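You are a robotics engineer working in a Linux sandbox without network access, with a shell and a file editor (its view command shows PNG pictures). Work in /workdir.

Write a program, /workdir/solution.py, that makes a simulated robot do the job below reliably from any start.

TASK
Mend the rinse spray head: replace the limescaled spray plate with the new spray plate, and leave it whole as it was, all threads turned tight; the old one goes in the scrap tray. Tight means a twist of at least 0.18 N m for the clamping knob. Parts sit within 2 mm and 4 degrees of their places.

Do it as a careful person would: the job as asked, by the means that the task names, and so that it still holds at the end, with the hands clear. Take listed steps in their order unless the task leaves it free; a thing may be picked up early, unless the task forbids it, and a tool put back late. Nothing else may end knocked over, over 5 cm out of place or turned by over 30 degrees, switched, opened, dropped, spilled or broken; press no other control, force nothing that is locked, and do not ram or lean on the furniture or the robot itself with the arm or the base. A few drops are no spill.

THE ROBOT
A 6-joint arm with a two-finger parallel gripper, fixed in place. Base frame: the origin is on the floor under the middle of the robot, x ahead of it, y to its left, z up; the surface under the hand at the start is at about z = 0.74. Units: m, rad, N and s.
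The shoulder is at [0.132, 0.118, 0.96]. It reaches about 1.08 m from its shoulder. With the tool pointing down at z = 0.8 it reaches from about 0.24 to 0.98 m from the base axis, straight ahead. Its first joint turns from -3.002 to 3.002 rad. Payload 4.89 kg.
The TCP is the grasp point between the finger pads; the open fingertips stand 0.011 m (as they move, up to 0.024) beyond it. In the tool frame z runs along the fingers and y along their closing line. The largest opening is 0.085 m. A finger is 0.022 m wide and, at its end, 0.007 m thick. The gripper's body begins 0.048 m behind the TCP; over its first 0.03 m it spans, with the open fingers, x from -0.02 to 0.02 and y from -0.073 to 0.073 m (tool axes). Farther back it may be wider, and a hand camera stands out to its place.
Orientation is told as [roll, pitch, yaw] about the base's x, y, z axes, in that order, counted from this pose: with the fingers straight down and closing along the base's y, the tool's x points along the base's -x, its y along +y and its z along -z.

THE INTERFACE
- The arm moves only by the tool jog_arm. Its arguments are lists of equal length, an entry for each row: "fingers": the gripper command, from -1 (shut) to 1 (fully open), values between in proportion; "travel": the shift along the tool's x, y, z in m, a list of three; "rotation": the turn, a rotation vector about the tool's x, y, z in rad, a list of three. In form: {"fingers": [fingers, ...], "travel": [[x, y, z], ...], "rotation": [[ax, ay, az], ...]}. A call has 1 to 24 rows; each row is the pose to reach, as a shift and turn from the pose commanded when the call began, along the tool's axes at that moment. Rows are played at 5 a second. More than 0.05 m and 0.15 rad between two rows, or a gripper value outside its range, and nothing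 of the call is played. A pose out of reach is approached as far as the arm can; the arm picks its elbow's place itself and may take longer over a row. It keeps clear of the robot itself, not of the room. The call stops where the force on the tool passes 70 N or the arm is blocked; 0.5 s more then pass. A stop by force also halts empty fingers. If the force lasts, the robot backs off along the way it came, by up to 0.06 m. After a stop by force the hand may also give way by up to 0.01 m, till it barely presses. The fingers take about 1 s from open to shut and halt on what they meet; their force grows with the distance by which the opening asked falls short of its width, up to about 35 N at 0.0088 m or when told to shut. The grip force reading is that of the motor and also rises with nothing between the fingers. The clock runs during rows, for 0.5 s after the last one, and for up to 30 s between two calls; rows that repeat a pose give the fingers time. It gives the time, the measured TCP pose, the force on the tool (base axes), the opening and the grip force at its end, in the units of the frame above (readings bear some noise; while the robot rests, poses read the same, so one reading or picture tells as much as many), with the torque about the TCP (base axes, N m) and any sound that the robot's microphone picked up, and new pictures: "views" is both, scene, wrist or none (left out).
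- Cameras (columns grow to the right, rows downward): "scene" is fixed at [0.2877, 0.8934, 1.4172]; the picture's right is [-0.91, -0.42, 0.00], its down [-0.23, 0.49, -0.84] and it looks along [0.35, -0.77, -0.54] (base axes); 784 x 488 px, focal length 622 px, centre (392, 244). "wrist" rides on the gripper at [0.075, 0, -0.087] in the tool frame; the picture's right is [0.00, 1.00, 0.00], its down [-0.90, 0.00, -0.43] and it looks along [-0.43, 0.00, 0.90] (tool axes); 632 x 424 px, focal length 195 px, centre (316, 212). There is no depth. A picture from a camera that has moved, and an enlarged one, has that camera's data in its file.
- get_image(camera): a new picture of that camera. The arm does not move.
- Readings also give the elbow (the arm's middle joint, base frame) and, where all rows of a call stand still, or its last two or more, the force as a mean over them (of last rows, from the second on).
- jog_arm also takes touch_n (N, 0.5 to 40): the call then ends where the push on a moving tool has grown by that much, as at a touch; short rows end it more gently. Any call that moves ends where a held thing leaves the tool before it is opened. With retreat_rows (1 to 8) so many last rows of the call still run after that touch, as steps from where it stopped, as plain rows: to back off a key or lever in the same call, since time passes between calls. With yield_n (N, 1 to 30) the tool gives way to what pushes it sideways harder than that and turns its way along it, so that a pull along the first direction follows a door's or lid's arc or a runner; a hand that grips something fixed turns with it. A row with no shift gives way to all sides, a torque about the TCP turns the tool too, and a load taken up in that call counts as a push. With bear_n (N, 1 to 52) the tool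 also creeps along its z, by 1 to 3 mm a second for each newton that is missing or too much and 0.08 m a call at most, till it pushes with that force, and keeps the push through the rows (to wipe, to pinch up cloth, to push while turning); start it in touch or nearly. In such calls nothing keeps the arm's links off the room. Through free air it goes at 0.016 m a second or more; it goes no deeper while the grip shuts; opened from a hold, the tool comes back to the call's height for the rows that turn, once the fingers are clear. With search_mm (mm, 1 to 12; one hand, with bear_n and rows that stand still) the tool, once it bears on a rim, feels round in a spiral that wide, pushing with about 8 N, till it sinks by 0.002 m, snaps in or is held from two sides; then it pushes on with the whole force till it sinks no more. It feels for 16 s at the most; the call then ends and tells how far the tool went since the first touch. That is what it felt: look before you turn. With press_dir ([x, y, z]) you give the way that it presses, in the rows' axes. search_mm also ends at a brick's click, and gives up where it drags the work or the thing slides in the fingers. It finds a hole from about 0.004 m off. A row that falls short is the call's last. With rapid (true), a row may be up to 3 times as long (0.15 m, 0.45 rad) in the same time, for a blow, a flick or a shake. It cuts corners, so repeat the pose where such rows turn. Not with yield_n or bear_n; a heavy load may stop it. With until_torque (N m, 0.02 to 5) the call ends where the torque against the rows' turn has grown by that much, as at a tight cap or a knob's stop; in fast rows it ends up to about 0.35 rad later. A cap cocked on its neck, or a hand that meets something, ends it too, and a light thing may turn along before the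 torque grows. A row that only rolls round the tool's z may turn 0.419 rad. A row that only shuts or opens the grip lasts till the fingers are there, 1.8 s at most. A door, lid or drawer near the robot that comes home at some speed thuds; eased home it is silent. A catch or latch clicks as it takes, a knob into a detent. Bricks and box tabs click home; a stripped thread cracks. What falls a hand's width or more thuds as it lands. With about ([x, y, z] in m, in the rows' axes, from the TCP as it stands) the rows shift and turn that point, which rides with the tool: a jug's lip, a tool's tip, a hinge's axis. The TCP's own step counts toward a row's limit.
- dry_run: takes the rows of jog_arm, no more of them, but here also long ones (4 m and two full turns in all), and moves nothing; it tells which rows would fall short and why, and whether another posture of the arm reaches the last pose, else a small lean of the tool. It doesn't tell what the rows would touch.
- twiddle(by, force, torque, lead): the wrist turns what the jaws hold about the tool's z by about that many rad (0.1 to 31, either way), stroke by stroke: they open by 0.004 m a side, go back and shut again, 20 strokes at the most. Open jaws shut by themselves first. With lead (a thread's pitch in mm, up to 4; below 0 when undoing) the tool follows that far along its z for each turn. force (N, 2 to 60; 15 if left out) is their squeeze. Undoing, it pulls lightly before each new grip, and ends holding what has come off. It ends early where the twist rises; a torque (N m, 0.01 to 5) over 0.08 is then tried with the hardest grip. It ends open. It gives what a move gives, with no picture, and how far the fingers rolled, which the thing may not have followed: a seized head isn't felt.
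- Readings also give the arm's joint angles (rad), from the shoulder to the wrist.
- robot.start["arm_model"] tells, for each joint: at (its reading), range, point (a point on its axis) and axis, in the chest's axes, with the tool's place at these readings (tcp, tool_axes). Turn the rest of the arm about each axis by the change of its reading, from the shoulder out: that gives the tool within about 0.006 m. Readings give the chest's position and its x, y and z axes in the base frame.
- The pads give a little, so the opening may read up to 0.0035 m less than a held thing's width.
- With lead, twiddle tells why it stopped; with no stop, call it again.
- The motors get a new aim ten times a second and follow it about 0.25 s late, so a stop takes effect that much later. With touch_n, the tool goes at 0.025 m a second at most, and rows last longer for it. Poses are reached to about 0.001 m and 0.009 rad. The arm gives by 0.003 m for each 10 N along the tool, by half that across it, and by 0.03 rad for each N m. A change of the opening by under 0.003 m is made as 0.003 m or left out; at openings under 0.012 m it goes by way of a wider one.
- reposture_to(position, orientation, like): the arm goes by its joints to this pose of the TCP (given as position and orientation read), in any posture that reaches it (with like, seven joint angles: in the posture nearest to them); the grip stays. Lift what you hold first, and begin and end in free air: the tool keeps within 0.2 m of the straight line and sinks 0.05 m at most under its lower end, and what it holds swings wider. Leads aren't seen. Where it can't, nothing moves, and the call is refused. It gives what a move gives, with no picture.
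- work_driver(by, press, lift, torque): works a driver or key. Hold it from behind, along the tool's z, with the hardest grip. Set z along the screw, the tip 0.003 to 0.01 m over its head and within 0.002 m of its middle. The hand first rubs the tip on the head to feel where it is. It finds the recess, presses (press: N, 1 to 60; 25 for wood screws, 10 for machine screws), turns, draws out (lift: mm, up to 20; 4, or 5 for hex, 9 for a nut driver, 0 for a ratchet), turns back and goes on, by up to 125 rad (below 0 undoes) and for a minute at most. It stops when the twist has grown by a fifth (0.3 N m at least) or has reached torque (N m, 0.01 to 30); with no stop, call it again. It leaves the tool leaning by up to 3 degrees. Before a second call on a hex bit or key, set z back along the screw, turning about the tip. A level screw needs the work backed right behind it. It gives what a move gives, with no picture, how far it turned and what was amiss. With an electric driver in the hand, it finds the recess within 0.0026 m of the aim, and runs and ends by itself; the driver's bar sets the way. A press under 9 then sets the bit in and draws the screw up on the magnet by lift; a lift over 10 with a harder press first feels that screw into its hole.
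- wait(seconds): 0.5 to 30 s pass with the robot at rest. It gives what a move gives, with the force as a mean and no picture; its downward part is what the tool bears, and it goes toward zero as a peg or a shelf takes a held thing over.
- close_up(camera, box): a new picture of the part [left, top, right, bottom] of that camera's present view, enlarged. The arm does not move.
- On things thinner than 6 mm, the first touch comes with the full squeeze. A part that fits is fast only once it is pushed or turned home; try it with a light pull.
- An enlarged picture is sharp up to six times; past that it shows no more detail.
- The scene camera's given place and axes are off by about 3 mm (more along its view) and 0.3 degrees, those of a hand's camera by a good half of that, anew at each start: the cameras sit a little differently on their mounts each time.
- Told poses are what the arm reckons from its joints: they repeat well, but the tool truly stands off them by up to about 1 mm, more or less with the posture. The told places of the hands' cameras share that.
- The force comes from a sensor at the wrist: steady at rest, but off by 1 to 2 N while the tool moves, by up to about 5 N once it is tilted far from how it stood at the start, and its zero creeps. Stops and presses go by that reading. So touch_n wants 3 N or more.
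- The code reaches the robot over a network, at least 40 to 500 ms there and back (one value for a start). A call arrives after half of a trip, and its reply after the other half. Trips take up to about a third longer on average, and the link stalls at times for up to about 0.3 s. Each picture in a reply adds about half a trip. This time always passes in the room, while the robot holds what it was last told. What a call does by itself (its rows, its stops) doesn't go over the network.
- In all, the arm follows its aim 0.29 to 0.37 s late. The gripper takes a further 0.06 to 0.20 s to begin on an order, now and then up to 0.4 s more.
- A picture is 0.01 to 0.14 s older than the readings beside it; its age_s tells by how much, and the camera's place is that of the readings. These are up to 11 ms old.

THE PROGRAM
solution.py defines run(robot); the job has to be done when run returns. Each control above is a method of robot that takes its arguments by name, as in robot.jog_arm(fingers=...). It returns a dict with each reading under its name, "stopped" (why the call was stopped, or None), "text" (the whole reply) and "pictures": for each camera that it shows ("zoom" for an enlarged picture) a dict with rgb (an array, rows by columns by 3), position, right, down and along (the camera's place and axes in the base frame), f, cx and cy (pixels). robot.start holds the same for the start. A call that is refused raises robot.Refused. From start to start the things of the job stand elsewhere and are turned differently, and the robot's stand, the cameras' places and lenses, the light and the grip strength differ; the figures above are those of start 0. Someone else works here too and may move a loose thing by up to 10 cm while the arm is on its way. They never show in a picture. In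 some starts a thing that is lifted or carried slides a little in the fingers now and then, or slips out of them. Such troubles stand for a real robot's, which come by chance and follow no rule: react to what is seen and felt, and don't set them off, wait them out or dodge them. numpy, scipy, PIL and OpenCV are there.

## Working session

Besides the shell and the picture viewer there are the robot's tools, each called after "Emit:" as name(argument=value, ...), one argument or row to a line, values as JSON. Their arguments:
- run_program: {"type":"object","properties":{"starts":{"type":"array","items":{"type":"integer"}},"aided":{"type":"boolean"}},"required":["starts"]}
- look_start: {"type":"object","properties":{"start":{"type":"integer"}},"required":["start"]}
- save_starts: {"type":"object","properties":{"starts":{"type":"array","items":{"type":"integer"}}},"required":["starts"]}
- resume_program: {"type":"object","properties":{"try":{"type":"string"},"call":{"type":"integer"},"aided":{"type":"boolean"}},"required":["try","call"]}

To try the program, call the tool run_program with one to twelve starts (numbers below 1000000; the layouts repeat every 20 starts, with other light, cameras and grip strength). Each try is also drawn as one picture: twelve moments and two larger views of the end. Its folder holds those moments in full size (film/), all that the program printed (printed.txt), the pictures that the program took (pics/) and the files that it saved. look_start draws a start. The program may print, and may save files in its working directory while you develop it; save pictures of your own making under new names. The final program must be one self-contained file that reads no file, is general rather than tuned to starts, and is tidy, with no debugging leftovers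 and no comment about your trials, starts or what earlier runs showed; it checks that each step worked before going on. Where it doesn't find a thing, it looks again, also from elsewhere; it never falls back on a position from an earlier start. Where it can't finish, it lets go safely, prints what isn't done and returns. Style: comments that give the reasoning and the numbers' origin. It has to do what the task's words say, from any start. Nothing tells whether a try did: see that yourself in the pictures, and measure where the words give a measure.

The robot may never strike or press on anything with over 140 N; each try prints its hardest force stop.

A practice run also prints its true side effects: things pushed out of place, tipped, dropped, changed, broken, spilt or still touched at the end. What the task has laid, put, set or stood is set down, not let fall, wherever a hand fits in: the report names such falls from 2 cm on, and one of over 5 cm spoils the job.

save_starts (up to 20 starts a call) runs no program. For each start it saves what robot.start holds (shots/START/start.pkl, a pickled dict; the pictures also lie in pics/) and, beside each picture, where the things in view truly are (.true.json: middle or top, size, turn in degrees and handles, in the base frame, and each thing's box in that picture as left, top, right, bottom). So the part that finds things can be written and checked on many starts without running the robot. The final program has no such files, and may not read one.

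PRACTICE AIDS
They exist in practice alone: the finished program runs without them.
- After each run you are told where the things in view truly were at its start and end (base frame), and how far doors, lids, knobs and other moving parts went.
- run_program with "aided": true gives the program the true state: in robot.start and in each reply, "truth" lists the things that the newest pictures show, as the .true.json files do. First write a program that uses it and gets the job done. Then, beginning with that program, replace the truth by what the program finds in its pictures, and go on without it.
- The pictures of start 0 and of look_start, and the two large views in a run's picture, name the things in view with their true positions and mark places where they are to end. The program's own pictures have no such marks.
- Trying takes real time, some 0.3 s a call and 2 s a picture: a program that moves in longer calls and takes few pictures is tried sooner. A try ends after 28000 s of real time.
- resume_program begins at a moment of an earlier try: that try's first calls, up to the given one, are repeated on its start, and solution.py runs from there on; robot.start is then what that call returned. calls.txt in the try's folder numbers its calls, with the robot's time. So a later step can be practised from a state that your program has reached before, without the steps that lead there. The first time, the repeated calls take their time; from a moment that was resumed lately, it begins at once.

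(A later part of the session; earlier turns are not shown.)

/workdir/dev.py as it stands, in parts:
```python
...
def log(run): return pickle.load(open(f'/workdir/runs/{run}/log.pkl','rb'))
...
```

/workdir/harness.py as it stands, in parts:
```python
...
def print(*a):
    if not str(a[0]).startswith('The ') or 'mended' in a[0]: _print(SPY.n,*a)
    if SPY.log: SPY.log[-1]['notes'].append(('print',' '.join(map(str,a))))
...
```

```bash
cd /workdir; cat src/c_find.py; cat src/*.py harness.py > solution.py; python -c "import ast;ast.parse(open('solution.py').read())"; awk 'length>115{print FILENAME": "FNR": "length}' src/*.py
```

```text
# ---------------------------------------------------------------- the table from above

CELL = 0.0025       # about one pixel of the hand camera from its lookout


def level_grid(centre, span):
    steps = np.arange(-span, span + CELL / 2, CELL)
    return centre + np.stack([*np.meshgrid(steps, steps), np.zeros((len(steps),) * 2)], axis=-1)


def ring_share(mask, inner, outer):
    """For each cell, the share of set cells between two distances from it."""
    steps = np.arange(-np.ceil(outer / CELL), np.ceil(outer / CELL) + 1) * CELL
    distance = np.hypot(*np.meshgrid(steps, steps))
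    ring = np.float32((distance >= inner) & (distance <= outer))
    return cv2.filter2D(np.float32(mask), -1, ring / ring.sum(), borderType=cv2.BORDER_CONSTANT)


def hull_of(mask):
    """The cells within the convex hull of the set ones."""
    cells = np.zeros(mask.shape, np.uint8)
    if mask.any():
        cv2.fillConvexPoly(cells, cv2.convexHull(cv2.findNonZero(np.uint8(mask))), 1)
    return cells > 0


def largest_patch(mask):
    labels, count = ndimage.label(mask)
    return labels == 1 + np.bincount(labels.ravel())[1:].argmax() if count else mask


def peaks(grid, score, floor, count=3):
    """The best cells that score over `floor`, at least 4 cm apart."""
    found = []
    while len(found) < count and score.max() > floor:
        found.append(grid[np.unravel_index(score.argmax(), score.shape)])
        score = score * (np.linalg.norm(grid - found[-1], axis=-1) > 0.04)
    return found


def within_reach(points):
    """The tool reaches 0.24 to 0.98 m from the base axis; some of that is left for turning."""
    distance = np.hypot(points[..., 0], points[..., 1])
    return (distance > 0.3) & (distance < 0.93)


def head_candidates(view):
    """Places where the head may stand: a blue rim at the guard's height, a dark knob over it
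    and green table round its foot. The leaflet's drawings of it have white round them."""
    grid = level_grid(UP * NOMINAL_TABLE, 0.95)
    blue = view.colours(grid + UP * SEAT[KNOB.name]) == Colour.BLUE
    rim = ring_share(blue, 0.025, 0.030) - ring_share(blue, 0.036, 0.046)
    knob = ring_share(view.colours(grid + UP * HEAD_TOP) == Colour.DARK, 0, 0.011)
    table = ring_share(view.colours(grid) == Colour.GREEN, 0.07, 0.12)
    return peaks(grid, rim * knob * table * within_reach(grid), 0.03)


class Table:
    """The table round the head, as the colour last seen in each cell."""

    def __init__(self, head):
        self.head = head
        self.grid = level_grid(head, 0.4)
        self.colour = np.full(self.grid.shape[:2], Colour.UNSEEN)
        self.sight = np.zeros(self.grid.shape) + UP     # and the direction from which it was seen
        self.foot = self.distance(head) < HEAD_OUTLINE[0][0] + CELL     # until seen to be table

    def update(self, view):
        seen = view.colours(self.grid)
        sight = view.camera.origin - self.grid
        # In a flat view low things would seem to cover much of the table behind them.
        fresh = (seen != Colour.UNSEEN) & (np.hypot(sight[..., 0], sight[..., 1]) < 1.2 * sight[..., 2])
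        self.colour[fresh] = seen[fresh]
        self.sight[fresh] = sight[fresh] / np.linalg.norm(sight[fresh], axis=1, keepdims=True)
        self.foot &= self.colour != Colour.GREEN

    def distance(self, point):
        return np.linalg.norm((self.grid - point)[..., :2], axis=-1)

    @property
    def bare(self):
        return ndimage.median_filter(self.colour == Colour.GREEN, 3)

    def candidates(self, part):
        """Patches of the part's colour and size that have table or tray beside them. Those beyond
        the table's edge are most likely floor, and come last."""
        own = (self.colour == part.colour) & ~self.foot
        around = part.radius + 0.008, part.radius + 0.018
        score = ring_share(own, 0, part.radius) - ring_share(own, *around)
        ground = ring_share(np.isin(self.colour, (Colour.GREEN, Colour.RED)), *around) > 0.2
        score *= ground * within_reach(self.grid) * np.where(hull_of(self.bare), 1, 0.4)
        return peaks(self.grid, score, 0.2)

    def room(self):
        """Each cell's distance from the nearest one that is not bare table."""
        return ndimage.distance_transform_edt(self.bare) * CELL

    def free_spots(self):
        """Bare table with room for the fingers, a gripper's width from the head but no farther."""
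        score = np.minimum(self.room(), 0.07) - 0.15 * np.abs(self.distance(self.head) - 0.13)
        return peaks(self.grid, score * within_reach(self.grid) * (self.distance(self.head) > 0.1), 0.02, 10)

    def is_free(self, spot, radius):
        return np.any(self.room()[self.distance(spot) < 2 * CELL] > radius)

    def tray_cells(self):
        """The largest red patch, with whatever lies in it."""
        return hull_of(largest_patch(self.colour == Colour.RED))

    def obstacles(self, waist, radius):
        """Points on top of all that stands near a part, leaving out the cells that it hid itself.
        Whatever is not bare table or the tray's floor is taken as high as the guard. Except on
        the robot's side of the head, it may also be the leaflet, which rises by 1.4 in 1."""
        tray = self.tray_cells()
        floor = ndimage.distance_transform_edt(tray) * CELL > 0.01
        depth = ndimage.distance_transform_edt(~(self.bare | floor))
        behind = self.distance(np.zeros(3)) > np.linalg.norm(self.head[:2]) - 0.08
        height = np.clip(1.4 * depth * CELL * behind, GUARD.height, 0.27)
        distance = self.distance(waist)
        own = (np.linalg.norm(np.cross(self.sight, waist - self.grid), axis=-1) < radius + 0.01) & ~tray
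        step = np.where(distance < 0.1, 2, 6)       # far off, fewer points will do
        chosen = np.all(np.indices(step.shape) % step == 0, axis=0) & (distance < 0.4)
        chosen &= (depth > 0) & ~own & (self.distance(self.head) > HEAD_OUTLINE[0][0])
        return np.vstack([self.grid[chosen] + np.outer(height[chosen], UP), self.head + solid(HEAD_OUTLINE)])


def tray_outline(view, near):
    """Middle, axes and sides of the red patch that a picture shows at the rim's height."""
    grid = level_grid(near + UP * TRAY_RIM, 0.25)
    cells = grid[largest_patch(ndimage.median_filter(view.colours(grid) == Colour.RED, 3))]
    if len(cells) == 0:
        return None
    middle, sides, angle = cv2.minAreaRect(np.float32(cells[:, :2]))
    return Pose.upright([*middle, near[2]], np.radians(angle)), np.array(sides)
```

View /workdir/start0/pics/000_scene.png

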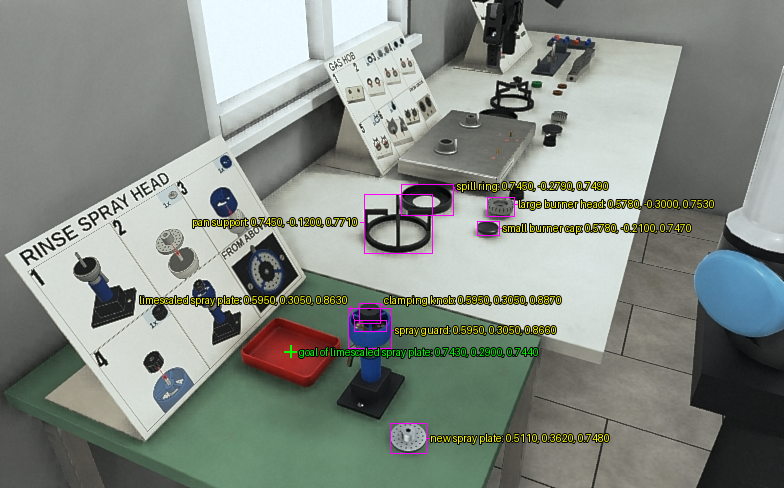

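Emit:
run_program(
  starts=[100,101,105,116,145,135,114,4,15,9,12,18],
  aided=true,
)

```text
start 100: the program ran to its end; ended at 429 s after 240 calls; force stops 0; side effects: none; picture: runs/031_start100/film.png
truly, at the start (base frame, m): new spray plate middle [0.511, 0.362, 0.748], turned -74.0 degrees; spray guard middle [0.595, 0.305, 0.866], turned -90.0 degrees; clamping knob middle [0.595, 0.305, 0.887], turned -90.0 degrees; limescaled spray plate middle [0.595, 0.305, 0.863], turned -90.0 degrees; scrap tray top [0.743, 0.29, 0.744], turned 88.0 degrees
truly, at the end (base frame, m): new spray plate middle [0.595, 0.305, 0.863], turned -90.0 degrees; spray guard middle [0.595, 0.305, 0.866], turned -89.0 degrees; clamping knob middle [0.595, 0.305, 0.887], turned -54.0 degrees; limescaled spray plate middle [0.744, 0.29, 0.752], turned -97.0 degrees; scrap tray top [0.743, 0.29, 0.744], turned 88.0 degrees; spray head leaflet middle [0.929, 0.309, 0.873], turned -90.0 degrees; scrap tray middle [0.743, 0.29, 0.752], turned 88.0 degrees
237 The spray head is mended.

start 101: the program ran to its end; ended at 459 s after 258 calls; force stops 0; side effects: none; picture: runs/031_start101/film.png
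truly, at the start (base frame, m): new spray plate middle [0.506, -0.573, 0.748], turned 77.0 degrees; spray guard middle [0.395, -0.595, 0.866], turned -90.0 degrees; clamping knob middle [0.395, -0.595, 0.887], turned -90.0 degrees; limescaled spray plate middle [0.395, -0.595, 0.863], turned -90.0 degrees; scrap tray top [0.47, -0.434, 0.744], turned -88.0 degrees; passage light switch middle [0.864, -0.1, 1.147], turned to -5.0 degrees (shut 5.0, open -5.0)
truly, at the end (base frame, m): new spray plate middle [0.395, -0.595, 0.863], turned 90.0 degrees; spray guard middle [0.395, -0.595, 0.866], turned -90.0 degrees; clamping knob middle [0.395, -0.595, 0.887], turned -59.0 degrees; limescaled spray plate middle [0.471, -0.435, 0.752], turned -82.0 degrees; scrap tray top [0.47, -0.434, 0.744], turned -88.0 degrees; spray head leaflet middle [0.714, -0.595, 0.873], turned -90.0 degrees; scrap tray middle [0.47, -0.434, 0.752], turned -88.0 degrees
truly, parts that move: passage light switch turns from 5 (shut) to -5 (open) degrees: -5 at the start, -5 to -5 on the way, -5 at the end
135 Setback: the new spray plate is no longer where it was seen.
255 The spray head is mended.

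start 105: the program ran to its end; ended at 542 s after 243 calls; force stops 0; side effects: none; picture: runs/031_start105/film.png
truly, at the start (base frame, m): new spray plate middle [0.545, 0.059, 0.748], turned -174.0 degrees; spray guard middle [0.595, 0.155, 0.866], turned -90.0 degrees; clamping knob middle [0.595, 0.155, 0.887], turned -90.0 degrees; limescaled spray plate middle [0.595, 0.155, 0.863], turned -90.0 degrees; scrap tray top [0.728, 0.135, 0.744], turned -68.0 degrees; small burner cap middle [0.578, -0.36, 0.747], turned -90.0 degrees; pan support middle [0.745, -0.27, 0.771], turned -110.0 degrees
truly, at the end (base frame, m): new spray plate middle [0.595, 0.155, 0.863], turned 149.0 degrees; spray guard middle [0.595, 0.155, 0.866], turned -90.0 degrees; clamping knob middle [0.595, 0.155, 0.887], turned -38.0 degrees; limescaled spray plate middle [0.729, 0.134, 0.752], turned -92.0 degrees; scrap tray top [0.728, 0.135, 0.744], turned -68.0 degrees; spray head leaflet middle [0.943, 0.159, 0.873], turned -90.0 degrees; scrap tray middle [0.728, 0.135, 0.752], turned -68.0 degrees
240 The spray head is mended.

start 116: the program ran to its end; ended at 460 s after 242 calls; force stops 0; side effects: none; picture: runs/031_start116/film.png
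truly, at the start (base frame, m): new spray plate middle [0.635, 0.163, 0.748], turned -66.0 degrees; spray guard middle [0.545, 0.255, 0.866], turned -90.0 degrees; clamping knob middle [0.545, 0.255, 0.887], turned -90.0 degrees; limescaled spray plate middle [0.545, 0.255, 0.863], turned -90.0 degrees; scrap tray top [0.686, 0.331, 0.744], turned -101.0 degrees; spray head leaflet middle [0.881, 0.257, 0.873], turned -90.0 degrees; scrap tray middle [0.686, 0.331, 0.752], turned -101.0 degrees; pan support middle [0.695, -0.17, 0.771], turned -110.0 degrees
truly, at the end (base frame, m): new spray plate middle [0.545, 0.255, 0.863], turned -30.0 degrees; spray guard middle [0.545, 0.255, 0.866], turned -89.0 degrees; clamping knob middle [0.545, 0.255, 0.887], turned -41.0 degrees; limescaled spray plate middle [0.686, 0.331, 0.752], turned -96.0 degrees; scrap tray top [0.686, 0.331, 0.744], turned -101.0 degrees; spray head leaflet middle [0.881, 0.257, 0.873], turned -90.0 degrees; scrap tray middle [0.686, 0.331, 0.752], turned -101.0 degrees
239 The spray head is mended.

start 145: the program ran to its end; ended at 491 s after 245 calls; force stops 0; side effects: none; picture: runs/031_start145/film.png
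truly, at the start (base frame, m): new spray plate middle [0.545, 0.059, 0.748], turned -174.0 degrees; spray guard middle [0.595, 0.155, 0.866], turned -90.0 degrees; clamping knob middle [0.595, 0.155, 0.887], turned -90.0 degrees; limescaled spray plate middle [0.595, 0.155, 0.863], turned -90.0 degrees; scrap tray top [0.728, 0.135, 0.744], turned -68.0 degrees; scrap tray middle [0.728, 0.135, 0.752], turned -68.0 degrees
truly, at the end (base frame, m): new spray plate middle [0.595, 0.155, 0.863], turned 150.0 degrees; spray guard middle [0.595, 0.155, 0.866], turned -89.0 degrees; clamping knob middle [0.595, 0.155, 0.887], turned -35.0 degrees; limescaled spray plate middle [0.729, 0.136, 0.752], turned -73.0 degrees; scrap tray top [0.728, 0.135, 0.744], turned -68.0 degrees; spray head leaflet middle [0.943, 0.159, 0.873], turned -90.0 degrees; scrap tray middle [0.728, 0.135, 0.752], turned -68.0 degrees
242 The spray head is mended.

start 135: the program ran to its end; ended at 429 s after 222 calls; force stops 0; side effects: none; picture: runs/031_start135/film.png
truly, at the start (base frame, m): new spray plate middle [0.361, -0.694, 0.748], turned 66.0 degrees; spray guard middle [0.505, -0.595, 0.866], turned 180.0 degrees; clamping knob middle [0.505, -0.595, 0.887], turned 180.0 degrees; limescaled spray plate middle [0.505, -0.595, 0.863], turned 180.0 degrees; scrap tray top [0.505, -0.738, 0.744], turned 163.0 degrees
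truly, at the end (base frame, m): new spray plate middle [0.505, -0.595, 0.863], turned 61.0 degrees; spray guard middle [0.648, -0.693, 0.753], turned -174.0 degrees; clamping knob middle [0.386, -0.545, 0.748], turned 97.0 degrees; limescaled spray plate middle [0.504, -0.739, 0.752], turned 179.0 degrees; scrap tray top [0.505, -0.738, 0.744], turned 163.0 degrees; scrap tray middle [0.505, -0.738, 0.752], turned 163.0 degrees; spray head leaflet middle [0.501, -0.929, 0.873], turned -179.0 degrees
112 Setback: the arm fell short of its aim.
179 Setback: the spray guard is no longer where it was seen.
219 Stopped: the spray guard was not found. Not done: put the spray guard back; screw the clamping knob tight; check the scrap tray.

start 114: the program ran to its end; ended at 435 s after 242 calls; force stops 0; side effects: none; picture: runs/031_start114/film.png
truly, at the start (base frame, m): new spray plate middle [0.327, -0.805, 0.748], turned -177.0 degrees; spray guard middle [0.355, -0.645, 0.866], turned -180.0 degrees; clamping knob middle [0.355, -0.645, 0.887], turned -180.0 degrees; limescaled spray plate middle [0.355, -0.645, 0.863], turned -180.0 degrees; scrap tray top [0.458, -0.765, 0.744], turned -177.0 degrees; small burner cap middle [-0.16, -0.628, 0.747], turned 180.0 degrees
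truly, at the end (base frame, m): new spray plate middle [0.355, -0.645, 0.863], turned 180.0 degrees; spray guard middle [0.355, -0.645, 0.866], turned -180.0 degrees; clamping knob middle [0.355, -0.645, 0.887], turned -129.0 degrees; limescaled spray plate middle [0.458, -0.765, 0.752], turned -176.0 degrees; scrap tray top [0.458, -0.765, 0.744], turned -177.0 degrees; scrap tray middle [0.458, -0.765, 0.752], turned -177.0 degrees; spray head leaflet middle [0.355, -0.964, 0.873], turned 180.0 degrees
239 The spray head is mended.

start 4: the program ran to its end; ended at 442 s after 245 calls; force stops 0; side effects: none; picture: runs/031_start4/film.png
truly, at the start (base frame, m): new spray plate middle [0.636, -0.644, 0.748], turned 31.0 degrees; spray guard middle [0.495, -0.595, 0.866], turned -90.0 degrees; clamping knob middle [0.495, -0.595, 0.887], turned -90.0 degrees; limescaled spray plate middle [0.495, -0.595, 0.863], turned -90.0 degrees; scrap tray top [0.526, -0.471, 0.744], turned -96.0 degrees
truly, at the end (base frame, m): new spray plate middle [0.495, -0.595, 0.863], turned 30.0 degrees; spray guard middle [0.495, -0.595, 0.866], turned -90.0 degrees; clamping knob middle [0.495, -0.595, 0.887], turned -55.0 degrees; limescaled spray plate middle [0.527, -0.471, 0.752], turned -80.0 degrees; scrap tray top [0.526, -0.471, 0.744], turned -96.0 degrees; scrap tray middle [0.526, -0.471, 0.752], turned -96.0 degrees; spray head leaflet middle [0.819, -0.592, 0.873], turned -91.0 degrees
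242 The spray head is mended.

start 15: the program ran to its end; ended at 520 s after 269 calls; force stops 0; side effects: none; picture: runs/031_start15/film.png
truly, at the start (base frame, m): new spray plate middle [0.361, -0.694, 0.748], turned 66.0 degrees; spray guard middle [0.505, -0.595, 0.866], turned -180.0 degrees; clamping knob middle [0.505, -0.595, 0.887], turned -180.0 degrees; limescaled spray plate middle [0.505, -0.595, 0.863], turned -180.0 degrees; scrap tray top [0.505, -0.738, 0.744], turned 163.0 degrees
truly, at the end (base frame, m): new spray plate middle [0.505, -0.596, 0.863], turned 60.0 degrees; spray guard middle [0.505, -0.596, 0.866], turned -179.0 degrees; clamping knob middle [0.505, -0.595, 0.887], turned -136.0 degrees; limescaled spray plate middle [0.504, -0.738, 0.752], turned 180.0 degrees; scrap tray top [0.505, -0.738, 0.744], turned 163.0 degrees; spray head leaflet middle [0.501, -0.929, 0.873], turned -179.0 degrees; scrap tray middle [0.505, -0.738, 0.752], turned 163.0 degrees
112 Setback: the arm fell short of its aim.
266 The spray head is mended.

start 9: the program ran to its end; ended at 469 s after 257 calls; force stops 0; side effects: none; picture: runs/031_start9/film.png
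truly, at the start (base frame, m): new spray plate middle [0.574, 0.09, 0.748], turned -104.0 degrees; spray guard middle [0.545, 0.205, 0.866], turned -90.0 degrees; clamping knob middle [0.545, 0.205, 0.887], turned -90.0 degrees; limescaled spray plate middle [0.545, 0.205, 0.863], turned -90.0 degrees; scrap tray top [0.636, 0.339, 0.744], turned -83.0 degrees; pan support middle [0.695, -0.22, 0.771], turned -110.0 degrees; small burner cap middle [0.528, -0.31, 0.747], turned -90.0 degrees
truly, at the end (base frame, m): new spray plate middle [0.545, 0.205, 0.863], turned -150.0 degrees; spray guard middle [0.545, 0.204, 0.866], turned -90.0 degrees; clamping knob middle [0.545, 0.205, 0.887], turned -36.0 degrees; limescaled spray plate middle [0.636, 0.34, 0.752], turned -80.0 degrees; scrap tray top [0.636, 0.339, 0.744], turned -83.0 degrees; spray head leaflet middle [0.866, 0.202, 0.873], turned -90.0 degrees; scrap tray middle [0.636, 0.339, 0.752], turned -83.0 degrees
135 Setback: the fingers did not close on the new spray plate.
254 The spray head is mended.

start 12: the program ran to its end; ended at 448 s after 247 calls; force stops 0; side effects: none; picture: runs/031_start12/film.png
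truly, at the start (base frame, m): new spray plate middle [0.718, 0.224, 0.748], turned -156.0 degrees; spray guard middle [0.595, 0.255, 0.866], turned -90.0 degrees; clamping knob middle [0.595, 0.255, 0.887], turned -90.0 degrees; limescaled spray plate middle [0.595, 0.255, 0.863], turned -90.0 degrees; scrap tray top [0.612, 0.398, 0.744], turned -95.0 degrees; small burner cap middle [0.578, -0.26, 0.747], turned -90.0 degrees; pan support middle [0.745, -0.17, 0.771], turned -110.0 degrees
truly, at the end (base frame, m): new spray plate middle [0.595, 0.256, 0.863], turned -150.0 degrees; spray guard middle [0.595, 0.255, 0.866], turned -90.0 degrees; clamping knob middle [0.595, 0.255, 0.887], turned -40.0 degrees; limescaled spray plate middle [0.613, 0.398, 0.752], turned -77.0 degrees; scrap tray top [0.612, 0.398, 0.744], turned -95.0 degrees; scrap tray middle [0.612, 0.398, 0.752], turned -95.0 degrees; spray head leaflet middle [0.954, 0.255, 0.873], turned -89.0 degrees
244 The spray head is mended.

start 18: the program ran to its end; ended at 513 s after 239 calls; force stops 0; side effects: none; picture: runs/031_start18/film.png
truly, at the start (base frame, m): new spray plate middle [0.701, 0.272, 0.748], turned -6.0 degrees; spray guard middle [0.545, 0.305, 0.866], turned -90.0 degrees; clamping knob middle [0.545, 0.305, 0.887], turned -90.0 degrees; limescaled spray plate middle [0.545, 0.305, 0.863], turned -90.0 degrees; scrap tray top [0.666, 0.412, 0.744], turned -98.0 degrees; pan support middle [0.695, -0.12, 0.771], turned -110.0 degrees; small burner cap middle [0.528, -0.21, 0.747], turned -90.0 degrees
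truly, at the end (base frame, m): new spray plate middle [0.545, 0.305, 0.863], turned -30.0 degrees; spray guard middle [0.546, 0.305, 0.866], turned -89.0 degrees; clamping knob middle [0.545, 0.305, 0.887], turned -39.0 degrees; limescaled spray plate middle [0.668, 0.412, 0.752], turned -89.0 degrees; scrap tray top [0.666, 0.412, 0.744], turned -98.0 degrees; spray head leaflet middle [0.864, 0.305, 0.873], turned -90.0 degrees; scrap tray middle [0.666, 0.412, 0.752], turned -98.0 degrees
236 The spray head is mended.
```

```bash
cd /workdir; cat rep.py | head -60; python rep.py c 031_start135 100 125 | cut -c1-260; python rep.py e 031_start135
```

```text
from dev import *
import sys
def fits(run):
    for e in log(run):
        for n in e['notes']:
            if n[0]=='print': print('   >>',e['n'],n[1]); continue
            if n[0]=='plan': print('   plan',e['n'],n[1][:5],np.round(n[2:],3)); continue
            p=PARTS[n[1]]; pose=Pose(np.array(n[2]),np.array(n[3]))
            s=''
            if p.name in e['truth']:
                x=e['truth'][p.name]; c=pose.place(UP*p.height/2)
                sp=wrap(pose.spin-np.radians(x['yaw']+90),p.period) if p.period else 0
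                s=f"err {((c-x['centre'])@tool(e).axes*1000).round(1)} tilt {np.degrees(pose.tilt):.1f}/{x.get('tilt')} spin {np.degrees(sp):.0f} inhand {(tool(e).local(pose.origin)*1000).round(1)}"
            print(e['n'],'/'.join(e['tag'].split('/')[-3:]),p.name[:8],n[0],f'q={n[4]:.2f}',s)
def calls(run,a,b):
    for e in log(run)[a-1:b]:
        n=e['now']; print(e['n'],e['call'][:5],'/'.join(e['tag'].split('/')[-2:]),n['clock'],n['position'],n['wrist_force'],n['ft_torque'][2],n['width'],'j7',n['joint angles'][-1],{k:v for k,v in e['opt'].items() if k not in('camera','box')} or '',(e['stopped'] or '')[:100],[x for x in e['text'].split('\n') if not x.startswith(('clock','posi','orient','wrist','ft_','width','grasp','joint','elbow','chest','mean','stopped')) and e['call'] in('jog_arm',)] or '')
if __name__=='__main__':
    if sys.argv[1]=='f': fits(sys.argv[2])
    if sys.argv[1]=='c': calls(sys.argv[2],int(sys.argv[3]),int(sys.argv[4]))
    if sys.argv[1]=='e':
        for r in sys.argv[2:]: print(r); print('\n'.join(events(r)))
100 jog_a hover/travel 194.9 [0.486, -0.7542, 0.9997] [-0.3, 0.3, -0.1] 0.01 0.0708 j7 -0.017   
101 get_i find_tray/look_around 194.9 [0.486, -0.7542, 0.9997] [-0.3, 0.3, -0.1] 0.01 0.0708 j7 -0.017   
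102 jog_a hover/travel 197.2 [0.5062, -0.5943, 0.9463] [0.0, -0.1, 0.5] 0.0 0.0296 j7 -0.002   
103 get_i inspect/look_around 197.2 [0.5062, -0.5943, 0.9463] [0.0, -0.1, 0.5] 0.0 0.0296 j7 -0.002   
104 close inspect/measure 197.2 [0.5062, -0.5943, 0.9463] [0.0, -0.1, 0.5] 0.0 0.0296 j7 -0.002   
105 jog_a grasp/travel 201.5 [0.5062, -0.5946, 0.9265] [0.3, 0.3, 0.6] 0.0 0.0296 j7 -0.002   
106 close grasp/measure 201.5 [0.5062, -0.5946, 0.9265] [0.3, 0.3, 0.6] 0.0 0.0296 j7 -0.002   
107 jog_a pick/grasp 202.9 [0.5062, -0.5946, 0.9167] [0.1, -0.4, 0.3] 0.01 0.0296 j7 -0.002   
108 jog_a pick/grasp 205.8 [0.5059, -0.5943, 0.8863] [0.3, 0.0, 0.7] 0.0 0.0296 j7 -0.002 {'touch_n': 4}  
109 jog_a pick/grasp 207.4 [0.5058, -0.5943, 0.8864] [-0.1, -0.3, 1.3] 0.01 0.0168 j7 -0.002   
110 jog_a hold/withdraw 210.6 [0.5056, -0.5941, 0.9459] [0.5, 0.1, -0.4] -0.01 0.0168 j7 -0.002 {'touch_n': 15}  
111 close set_down/measure_grip 210.6 [0.5056, -0.5941, 0.9459] [0.5, 0.1, -0.4] -0.01 0.0168 j7 -0.002   
112 jog_a carry_in_low/travel 214.0 [0.6142, -0.7017, 0.9462] [0.1, -0.2, -0.2] 0.0 0.0168 j7 -0.059   ['out of reach, approached as far as the arm can: row 9 (row 9: joint 3 at its end (1 is at the shoulder); short by 0.008 m and 0.0 rad)']
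113 close set_down/measure_grip 214.0 [0.6142, -0.7017, 0.9462] [0.1, -0.2, -0.2] 0.0 0.0168 j7 -0.059   
114 jog_a carry_over/travel 219.2 [0.455, -0.4743, 0.9457] [0.4, -0.4, -0.3] 0.0 0.0168 j7 -0.002   
115 jog_a carry_over/travel 221.2 [0.4557, -0.4751, 0.83] [0.4, -0.2, -0.2] 0.01 0.0168 j7 -0.002   
116 get_i set_down/look_around 221.2 [0.4557, -0.4751, 0.83] [0.4, -0.2, -0.2] 0.01 0.0168 j7 -0.002   
117 close set_down/measure_grip 221.2 [0.4557, -0.4751, 0.83] [0.4, -0.2, -0.2] 0.01 0.0168 j7 -0.002   
118 jog_a park/set_down 223.1 [0.4554, -0.4743, 0.8005] [0.6, 0.0, -0.1] -0.01 0.0168 j7 0.002   
119 jog_a park/set_down 226.4 [0.4555, -0.4744, 0.7713] [0.4, 0.1, 0.9] 0.0 0.0168 j7 0.002 {'touch_n': 4} stopped in row 13: the force on the tool changed by as much as was asked; the commanded pose now lie 
120 jog_a set_down/release 227.9 [0.4555, -0.4744, 0.7713] [0.9, 0.2, 0.5] 0.0 0.0299 j7 0.002   
121 jog_a release/withdraw 230.5 [0.4554, -0.4754, 0.946] [0.3, 0.2, -0.1] 0.0 0.0299 j7 -0.003   
122 get_i set_down/look_around 230.5 [0.4554, -0.4754, 0.946] [0.3, 0.2, -0.1] 0.0 0.0299 j7 -0.003   
123 close set_down/measure 230.5 [0.4554, -0.4754, 0.946] [0.3, 0.2, -0.1] 0.0 0.0299 j7 -0.003   
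124 jog_a hover/travel 233.7 [0.496, -0.7474, 0.9991] [0.4, -0.2, 0.1] -0.02 0.0299 j7 -0.021   
125 get_i find_tray/look_around 233.7 [0.496, -0.7474, 0.9991] [0.4, -0.2, 0.1] -0.02 0.0299 j7 -0.021   
031_start135
176 jog_arm bring:spray/take/pick/grasp/travel t=317.2 spray guar [0.624, -0.646, 0.753]->[0.648, -0.693, 0.753] rel [  0.  -0. 193.]->[-53.  -5.  53.] tilt 0->0 w=0.0708 
```

View /workdir/runs/031_start135/film.png

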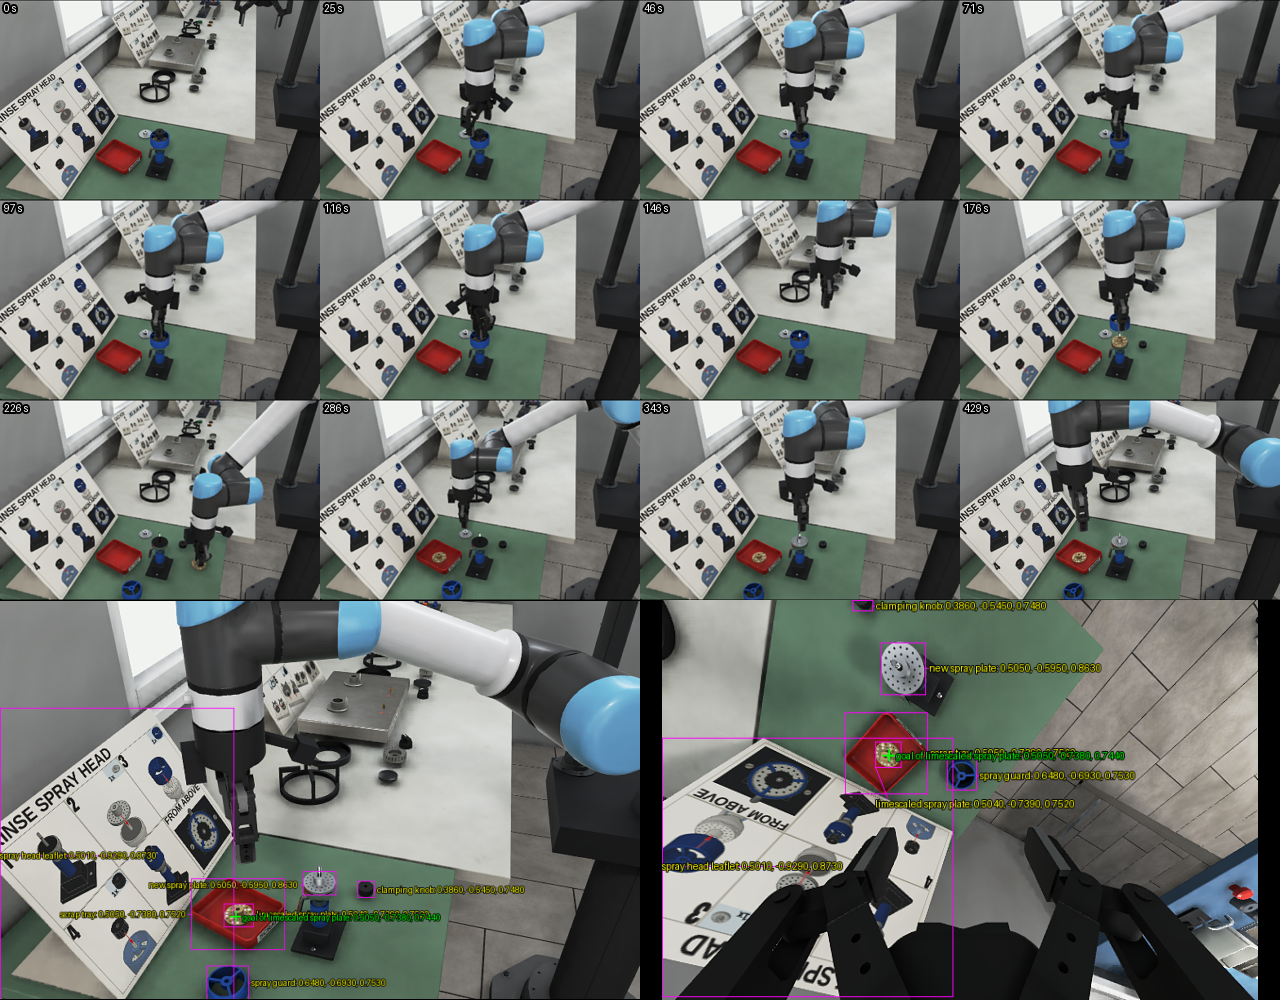

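```bash
cd /workdir; cat dev.py; cat t_way.py; python - <<'E'
from dev import *
for r in ['031_start135','031_start15','031_start4','031_start114','031_start101','031_start100','031_start18']:
    L=log(r); am=L[0]['arm_model']
    print(r, np.round(am['point'][0],3), L[0]['start'])
print(am)
E
python rep.py f 031_start135 | sed -n '/^1[67][0-9]\|^1[89][0-9]\|^2\|plan 1[6-9]\|plan 2/p' | cut -c1-200 | head -50
```

```text
import json, glob, numpy as np, cv2, time
from PIL import Image
exec(''.join(open(f).read() for f in sorted(glob.glob('/workdir/src/*.py'))))
def load(f):
    c=json.load(open(f.replace('.png','.json'))); c['rgb']=np.array(Image.open(f).convert('RGB')); return c
def draw(view,part,pose,label=''):
    im=(255*(view.rgb/255)**0.8).astype(np.uint8).copy()
    for e,pts,px,n in visible_edges(view,part,pose):
        for p in px: cv2.circle(im,(int(p[0]*16-8),int(p[1]*16-8)),20,(255,0,255),-1,cv2.LINE_AA,4)
    for b in view.hidden:
        cv2.polylines(im,[cv2.convexHull(np.clip(view.project(b),-2e4,2e4).astype(np.int32))],True,(255,255,0),1)
    cv2.putText(im,label,(4,14),0,0.5,(255,255,0),1,cv2.LINE_AA)
    return im
def sheet(ims,cols,out='/workdir/my/m.png',sc=1.0):
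    ims=[cv2.resize(i,None,fx=sc,fy=sc,interpolation=cv2.INTER_AREA) for i in ims]
    h=max(i.shape[0] for i in ims); w=max(i.shape[1] for i in ims)
    W=np.zeros((h*((len(ims)+cols-1)//cols),w*cols,3),np.uint8)
    for k,i in enumerate(ims): W[k//cols*h:k//cols*h+i.shape[0],k%cols*w:k%cols*w+i.shape[1]]=i
    Image.fromarray(W).save(out)
np.set_printoptions(precision=4,suppress=True,linewidth=200)
import pickle
def log(run): return pickle.load(open(f'/workdir/runs/{run}/log.pkl','rb'))
def tool(e):
    n=e['now']; return Pose(np.array(n['position']),Rotation.from_euler('xyz',n['orientation']).as_matrix()@FINGERS_DOWN)
PARTS={p.name:p for p in (KNOB,GUARD,OLD_PLATE,NEW_PLATE)}
def events(run):
    """moves of things that are not explained by the hand"""
    L=log(run); out=[]
    for a,b in zip(L,L[1:]):
        for k,x in b['truth'].items():
            y=a['truth'].get(k)
            if not y or 'centre' not in x or 'centre' not in y: continue
            d=np.array(x['centre'])-y['centre']
            ra,rb=tool(a).local(y['centre']),tool(b).local(x['centre'])
            if (np.linalg.norm(d)>0.0025 and np.linalg.norm(ra-rb)>0.0025) or abs(x.get('tilt',0)-y.get('tilt',0))>=4:
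                out.append(f"{b['n']} {b['call']} {b['tag']} t={b['now']['clock']} {k[:10]} {y['centre']}->{x['centre']} rel {np.round(ra*1000)}->{np.round(rb*1000)} tilt {y.get('tilt')}->{x.get('tilt')} w={b['now']['width']} {(b['stopped'] or '')[:70]}")
    return out
def pictures(run):
    L=log(run); files=sorted(glob.glob(f'/workdir/runs/{run}/pics/*.json')); files=[f for f in files if 'true' not in f and '/000_' not in f]
    meta=[json.load(open(f)) for f in files]; used=set()
    for e in L:
        for k,p in e['pics'].items():
            for i,(f,m) in enumerate(zip(files,meta)):
                if i not in used and k in f.split('/')[-1] and np.allclose(m['position'],p['position']) and abs(m['cx']-p['cx'])<1e-6 and abs(m['f']-p['f'])<1e-6:
                    used.add(i); yield e,k,f.replace('.json','.png'); break
def view_of(e,f,mount=np.zeros(3)):
    T=tool(e); return View({**load(f),'position':T.place(lens_of(f))},mount,[T.place(b) for b in finger_bodies(e['now']['width'])])
def true_pose(e,p):
    x=e['truth'][p.name]; return Pose.upright(np.array(x['centre'])-UP*p.height/2,np.radians(x['yaw']+(90 if p is GUARD else 0)))

import functools
@functools.lru_cache(None)
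def _lens(d):
    import os
    if not os.path.exists(d+'/000_wrist.json'):
        e=pickle.load(open(d+'/../log.pkl','rb'))[0]; return tool(e).local(e['pics']['wrist']['position'])
    c=json.load(open(d+'/000_wrist.json')); L=pickle.load(open(d+'/../log.pkl','rb'))
    for e in L:
        if 'start' in e: return Pose(np.array(e['start'][0]),Rotation.from_euler('xyz',e['start'][1]).as_matrix()@FINGERS_DOWN).local(c['position'])
    return np.array([0.075,0,-0.087])
def lens_of(f): return _lens(f.rsplit('/',1)[0])
# offline: is there a low way in on each layout?
from dev import *
import os,types,sys
class R: pass
for r in sorted(os.listdir('runs')):
    if r[:3] not in('023','027'): continue
    L=log(r); P=[(e,k,f) for e,k,f in pictures(r) if k=='wrist']
    e0=next(e for e in L if e['tag'].endswith('scrap/set_down/measure_grip'))
    rob=R(); rob.start={**e0['now'],'pictures':{'wrist':load(P[0][2])},'chest position':[0,0,0.96],'arm_model':L[0]['arm_model']}
    job=Job(rob); c=L[20]['truth']['spray guard']['centre']; job.head=np.array([c[0],c[1],0.74]); job.table=Table(job.head)
    for e,k,f in P:
        if e['n']<e0['n'] and e['tag'].endswith('look_around'):
            v=view_of(e,f); v.hidden.append(job.head+solid([(0.03,0),(0.03,HEAD_TOP)]))
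            if 0.01<e['now']['width']<0.061 and e['now']['grasp_force']>10: v.hidden.append(tool(e).place(box((-.034,.034),(-.034,.034),(0,.036))))
            job.table.update(v)
    job.held=OLD_PLATE; job.grip=job.hand.pose.relative(Pose.upright(job.hand.pose.origin-UP*0.031))
    spot=np.array([*e0['truth']['scrap tray']['centre'][:2],0.744]) if 'centre' in e0['truth']['scrap tray'] else None
    yaw,_,room=job.plan(OLD_PLATE,Pose.upright(spot),(0.0,)); out=[]
    job.travel=lambda to,*a: out.append(to); job.go=lambda *a: None
    t=time.time(); job.carry_in_low(spot,yaw)
    w=out[0]; h=job.head; d=(w-h)[:2]; s=np.clip((spot-h)[:2]@d/(d@d),0,1)
    print(r,'room',round(room,3),'way-tray',np.linalg.norm((w-spot)[:2]).round(3),'way-head',np.linalg.norm(d).round(3),'high path-tray',np.linalg.norm(h[:2]+s*d-spot[:2]).round(3),'free',job.table.room()[job.table.distance(w)<CELL].max().round(3),round(time.time()-t,1))
031_start135 [0.06 0.   0.  ] ([0.2936, -0.364, 1.1758], [0.0, 0.0, 0.0])
031_start15 [0.06 0.   0.  ] ([0.3849, -0.4149, 1.0829], [0.0, 0.0, 0.0])
031_start4 [0.06 0.   0.  ] ([0.303, -0.3094, 1.1616], [0.0, 0.0, 0.0])
031_start114 [0.06 0.   0.  ] ([0.0696, -0.4526, 1.0779], [0.0, 0.0, 0.0])
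031_start101 [0.06 0.   0.  ] ([0.6351, -0.0693, 1.0792], [0.0, 0.0, 0.0])
031_start100 [0.06 0.   0.  ] ([0.4894, 0.0417, 1.1657], [-0.002, 0.0, 0.002])
031_start18 [0.06 0.   0.  ] ([0.5604, 0.0183, 1.1073], [0.0, 0.0, 0.0])
{'at': [-0.2344, -0.0192, 0.0, 1.6804, 1.66155, 1.57097, -0.23475], 'range': [[-2.96706, 2.96706], [-1.65806, 1.95477], [0.0, 0.0], [0.03491, 2.86234], [-1.15192, 4.76475], [-2.96706, 2.96706], [-3.05433, 3.05433]], 'point': [[0.06, 0.0, 0.0], [0.0921, 0.1342, 0.0], [0.0921, 0.1342, 0.0], [0.0537, 0.0087, 0.4249], [0.4334, -0.082, 0.3896], [0.4629, 0.0415, 0.3896], [0.5602, 0.0183, 0.2896]], 'axis': [[0.0, 0.0, 1.0], [0.2323, 0.9726, 0.0], [0.0, 0.0, 0.0], [0.2323, 0.9726, 0.0], [-0.2323, -0.9726, 0.0], [-0.9726, 0.2323, -0.0004], [0.0003, -0.0003, -1.0]], 'slides': [False, False, False, False, False, False, False], 'tcp': [0.5603, 0.0182, 0.1475], 'tool_axes': [[-1.0, -0.0003, -0.0003], [-0.0003, 1.0, -0.0003], [0.0003, -0.0003, -1.0]]}
164 mount/thread_on/measure_grip new spra fit q=0.99 err [-0.   1.  -0.5] tilt 0.3/0 spin -30 inhand [ 0.2  0.1 31.2]
166 mount/thread_on/measure_grip new spra fit q=0.93 err [ 0.6  0.3 -0.4] tilt 0.6/0 spin -30 inhand [ 0.4  0.  31.5]
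171 mount/check_seat/measure new spra fit q=0.88 err [-0.   0.7 -0.5] tilt 0.4/0 spin 30 inhand [ 1.1  0.2 90.7]
   plan 171 spray [-0.2    0.     0.017  1.   ]
174 find/inspect/measure spray gu fit q=0.96 err [0.3 0.7 0.1] tilt 0.1/0 spin 0 inhand [  0.3  -1.4 206.1]
174 find/inspect/measure spray gu fallen q=0.71 err [-0.4  0.7  4.2] tilt 176.5/0 spin -41 inhand [ -1.1  -1.2 184.2]
174 find/inspect/measure spray gu fit q=0.96 err [0.3 0.7 0.2] tilt 0.1/0 spin 0 inhand [  0.3  -1.4 206.2]
   plan 174 spray [0.   0.   0.02 5.  ]
177 pick/grasp/measure spray gu fit q=0.05 err [50.5 -7.3  1.7] tilt 4.5/0 spin -30 inhand [ -1.7 -11.3  68. ]
178 pick/grasp/measure spray gu fit q=0.05 err [49.8 -4.5  3.9] tilt 1.9/0 spin -47 inhand [-2.9 -9.9 70.2]
179 pick/grasp/measure spray gu fit q=0.07 err [53.9 -2.4 -1.6] tilt 3.7/0 spin -40 inhand [ 1.7 -6.5 64.6]
   plan 185 spray [ 0.  0. -1.  1.]
188 find/inspect/measure spray gu fit q=0.15 err [28.1 13.8 -0. ] tilt 0.0/0 spin -60 inhand [-11.1  17.  206.4]
188 find/inspect/measure spray gu fallen q=0.31 err [ 13.1  -6.8 -21. ] tilt 88.4/0 spin 5 inhand [-19.  -14.5 172.7]
188 find/inspect/measure spray gu fit q=0.12 err [26.2 14.7  3.2] tilt 0.0/0 spin -59 inhand [-12.9  17.9 209.6]
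188 find/inspect/measure spray gu fallen q=0.31 err [  9.2  -4.5 -20. ] tilt 115.8/0 spin -2 inhand [-38.8   6.3 167.8]
   plan 188 spray [0.   0.   0.02 1.  ]
191 find/inspect/measure spray gu fit q=0.08 err [ 159.4  -84.1 -113.2] tilt 0.0/0 spin 57 inhand [ 8.  -0.5 92.4]
191 find/inspect/measure spray gu fallen q=0.24 err [ 144.4  -98.9 -128.6] tilt 88.4/0 spin -57 inhand [-11.3  -3.1  64.4]
191 find/inspect/measure spray gu fit q=0.09 err [ 161.   -82.6 -117.9] tilt 0.0/0 spin 56 inhand [ 9.6  1.  87.8]
191 find/inspect/measure spray gu fallen q=0.22 err [ 145.8  -87.5 -136.5] tilt 67.0/0 spin -48 inhand [ -0.6 -14.9  61.3]
   plan 195 spray [ 0.  0. -1.  1.]
198 find/inspect/measure spray gu fit q=0.08 err [ 14.8 -11.9   0.2] tilt 0.0/0 spin -38 inhand [-22.5   1.  206.1]
198 find/inspect/measure spray gu fallen q=0.32 err [ 11.4  -7.9 -18.4] tilt 88.9/0 spin -58 inhand [-31.3  16.8 174.7]
198 find/inspect/measure spray gu fit q=0.09 err [ 19.9 -12.7 -10.7] tilt 0.0/0 spin -40 inhand [-17.4   0.2 195.2]
198 find/inspect/measure spray gu fallen q=0.39 err [ 8.8 -2.4 -6.9] tilt 99.8/0 spin -3 inhand [-40.1  15.9 183.7]
   plan 202 spray [ 0.  0. -1.  1.]
205 find/inspect/measure spray gu fit q=0.14 err [27.  14.2  0.2] tilt 0.0/0 spin -59 inhand [-11.5  20.  206.6]
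205 find/inspect/measure spray gu fallen q=0.28 err [  6.6   5.2 -17.2] tilt 91.2/0 spin 22 inhand [-31.5  -2.  175.9]
205 find/inspect/measure spray gu fit q=0.14 err [27.4 14.1 -0.9] tilt 0.0/0 spin -59 inhand [-11.1  19.9 205.6]
205 find/inspect/measure spray gu fallen q=0.36 err [ 11.   -5.4 -15.2] tilt 95.7/0 spin -2 inhand [-36.5   9.5 176.9]
   plan 209 spray [ 0.  0. -1.  1.]
212 find/inspect/measure spray gu fit q=0.14 err [28.5 13.   0.3] tilt 0.0/0 spin -59 inhand [-10.3  18.7 205.5]
212 find/inspect/measure spray gu fallen q=0.28 err [  7.    4.2 -16.3] tilt 88.9/0 spin -23 inhand [-31.   22.9 176.3]
212 find/inspect/measure spray gu fit q=0.14 err [28.7 13.9 -2.4] tilt 0.0/0 spin 59 inhand [-10.   19.6 202.8]
212 find/inspect/measure spray gu fallen q=0.35 err [ 6.2 -2.4 -8.3] tilt 118.3/0 spin 12 inhand [-41.7  10.1 177.8]
   plan 216 spray [ 0.  0. -1.  1.]
219 find/inspect/measure spray gu fit q=0.15 err [27.7 14.1  0.1] tilt 0.0/0 spin 59 inhand [-12.1  16.4 206.1]
219 find/inspect/measure spray gu fallen q=0.25 err [  8.3   6.7 -17.4] tilt 87.6/0 spin 38 inhand [-33.9  -3.8 176.2]
219 find/inspect/measure spray gu fit q=0.15 err [28.  14.6 -1.6] tilt 0.0/0 spin 58 inhand [-11.8  16.8 204.4]
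219 find/inspect/measure spray gu fallen q=0.38 err [ 15.8  -4.3 -28.3] tilt 112.9/0 spin -14 inhand [-35.8   0.4 159.6]
```

```bash
cd /workdir; cat exp11.py; cat ed.py; cp -r src old/src_v4
```

```text
LIMIT=160
def _run(spy):
    r=spy.get_image(camera='wrist'); spy.start={**spy.start,'pictures':r['pictures']}
    job=Job(spy); h=job.hand; job.head=np.array([0.5945,0.155,0.7396]); job.table=Table(job.head); h.opening=0.04
    job.survey(LOOKOUTS[0]); print('landed',spy.truth[OLD_PLATE.name]['centre'],spy.truth[OLD_PLATE.name].get('tilt'))
    if MODE=='park': job.persist(lambda: job.bring(OLD_PLATE,job.park))
    job.persist(job.scrap)
    if MODE=='twice': job.persist(job.scrap)
    print('end',spy.truth[OLD_PLATE.name]['centre'])
MODE='park'
def sub(f,a,b,n=1):
    s=open(f).read(); assert s.count(a)==n,(f,a,s.count(a)); open(f,'w').write(s.replace(a,b))
V='src/b_vision.py'; C='src/c_find.py'; D='src/d_hand.py'; J='src/e_job.py'
```

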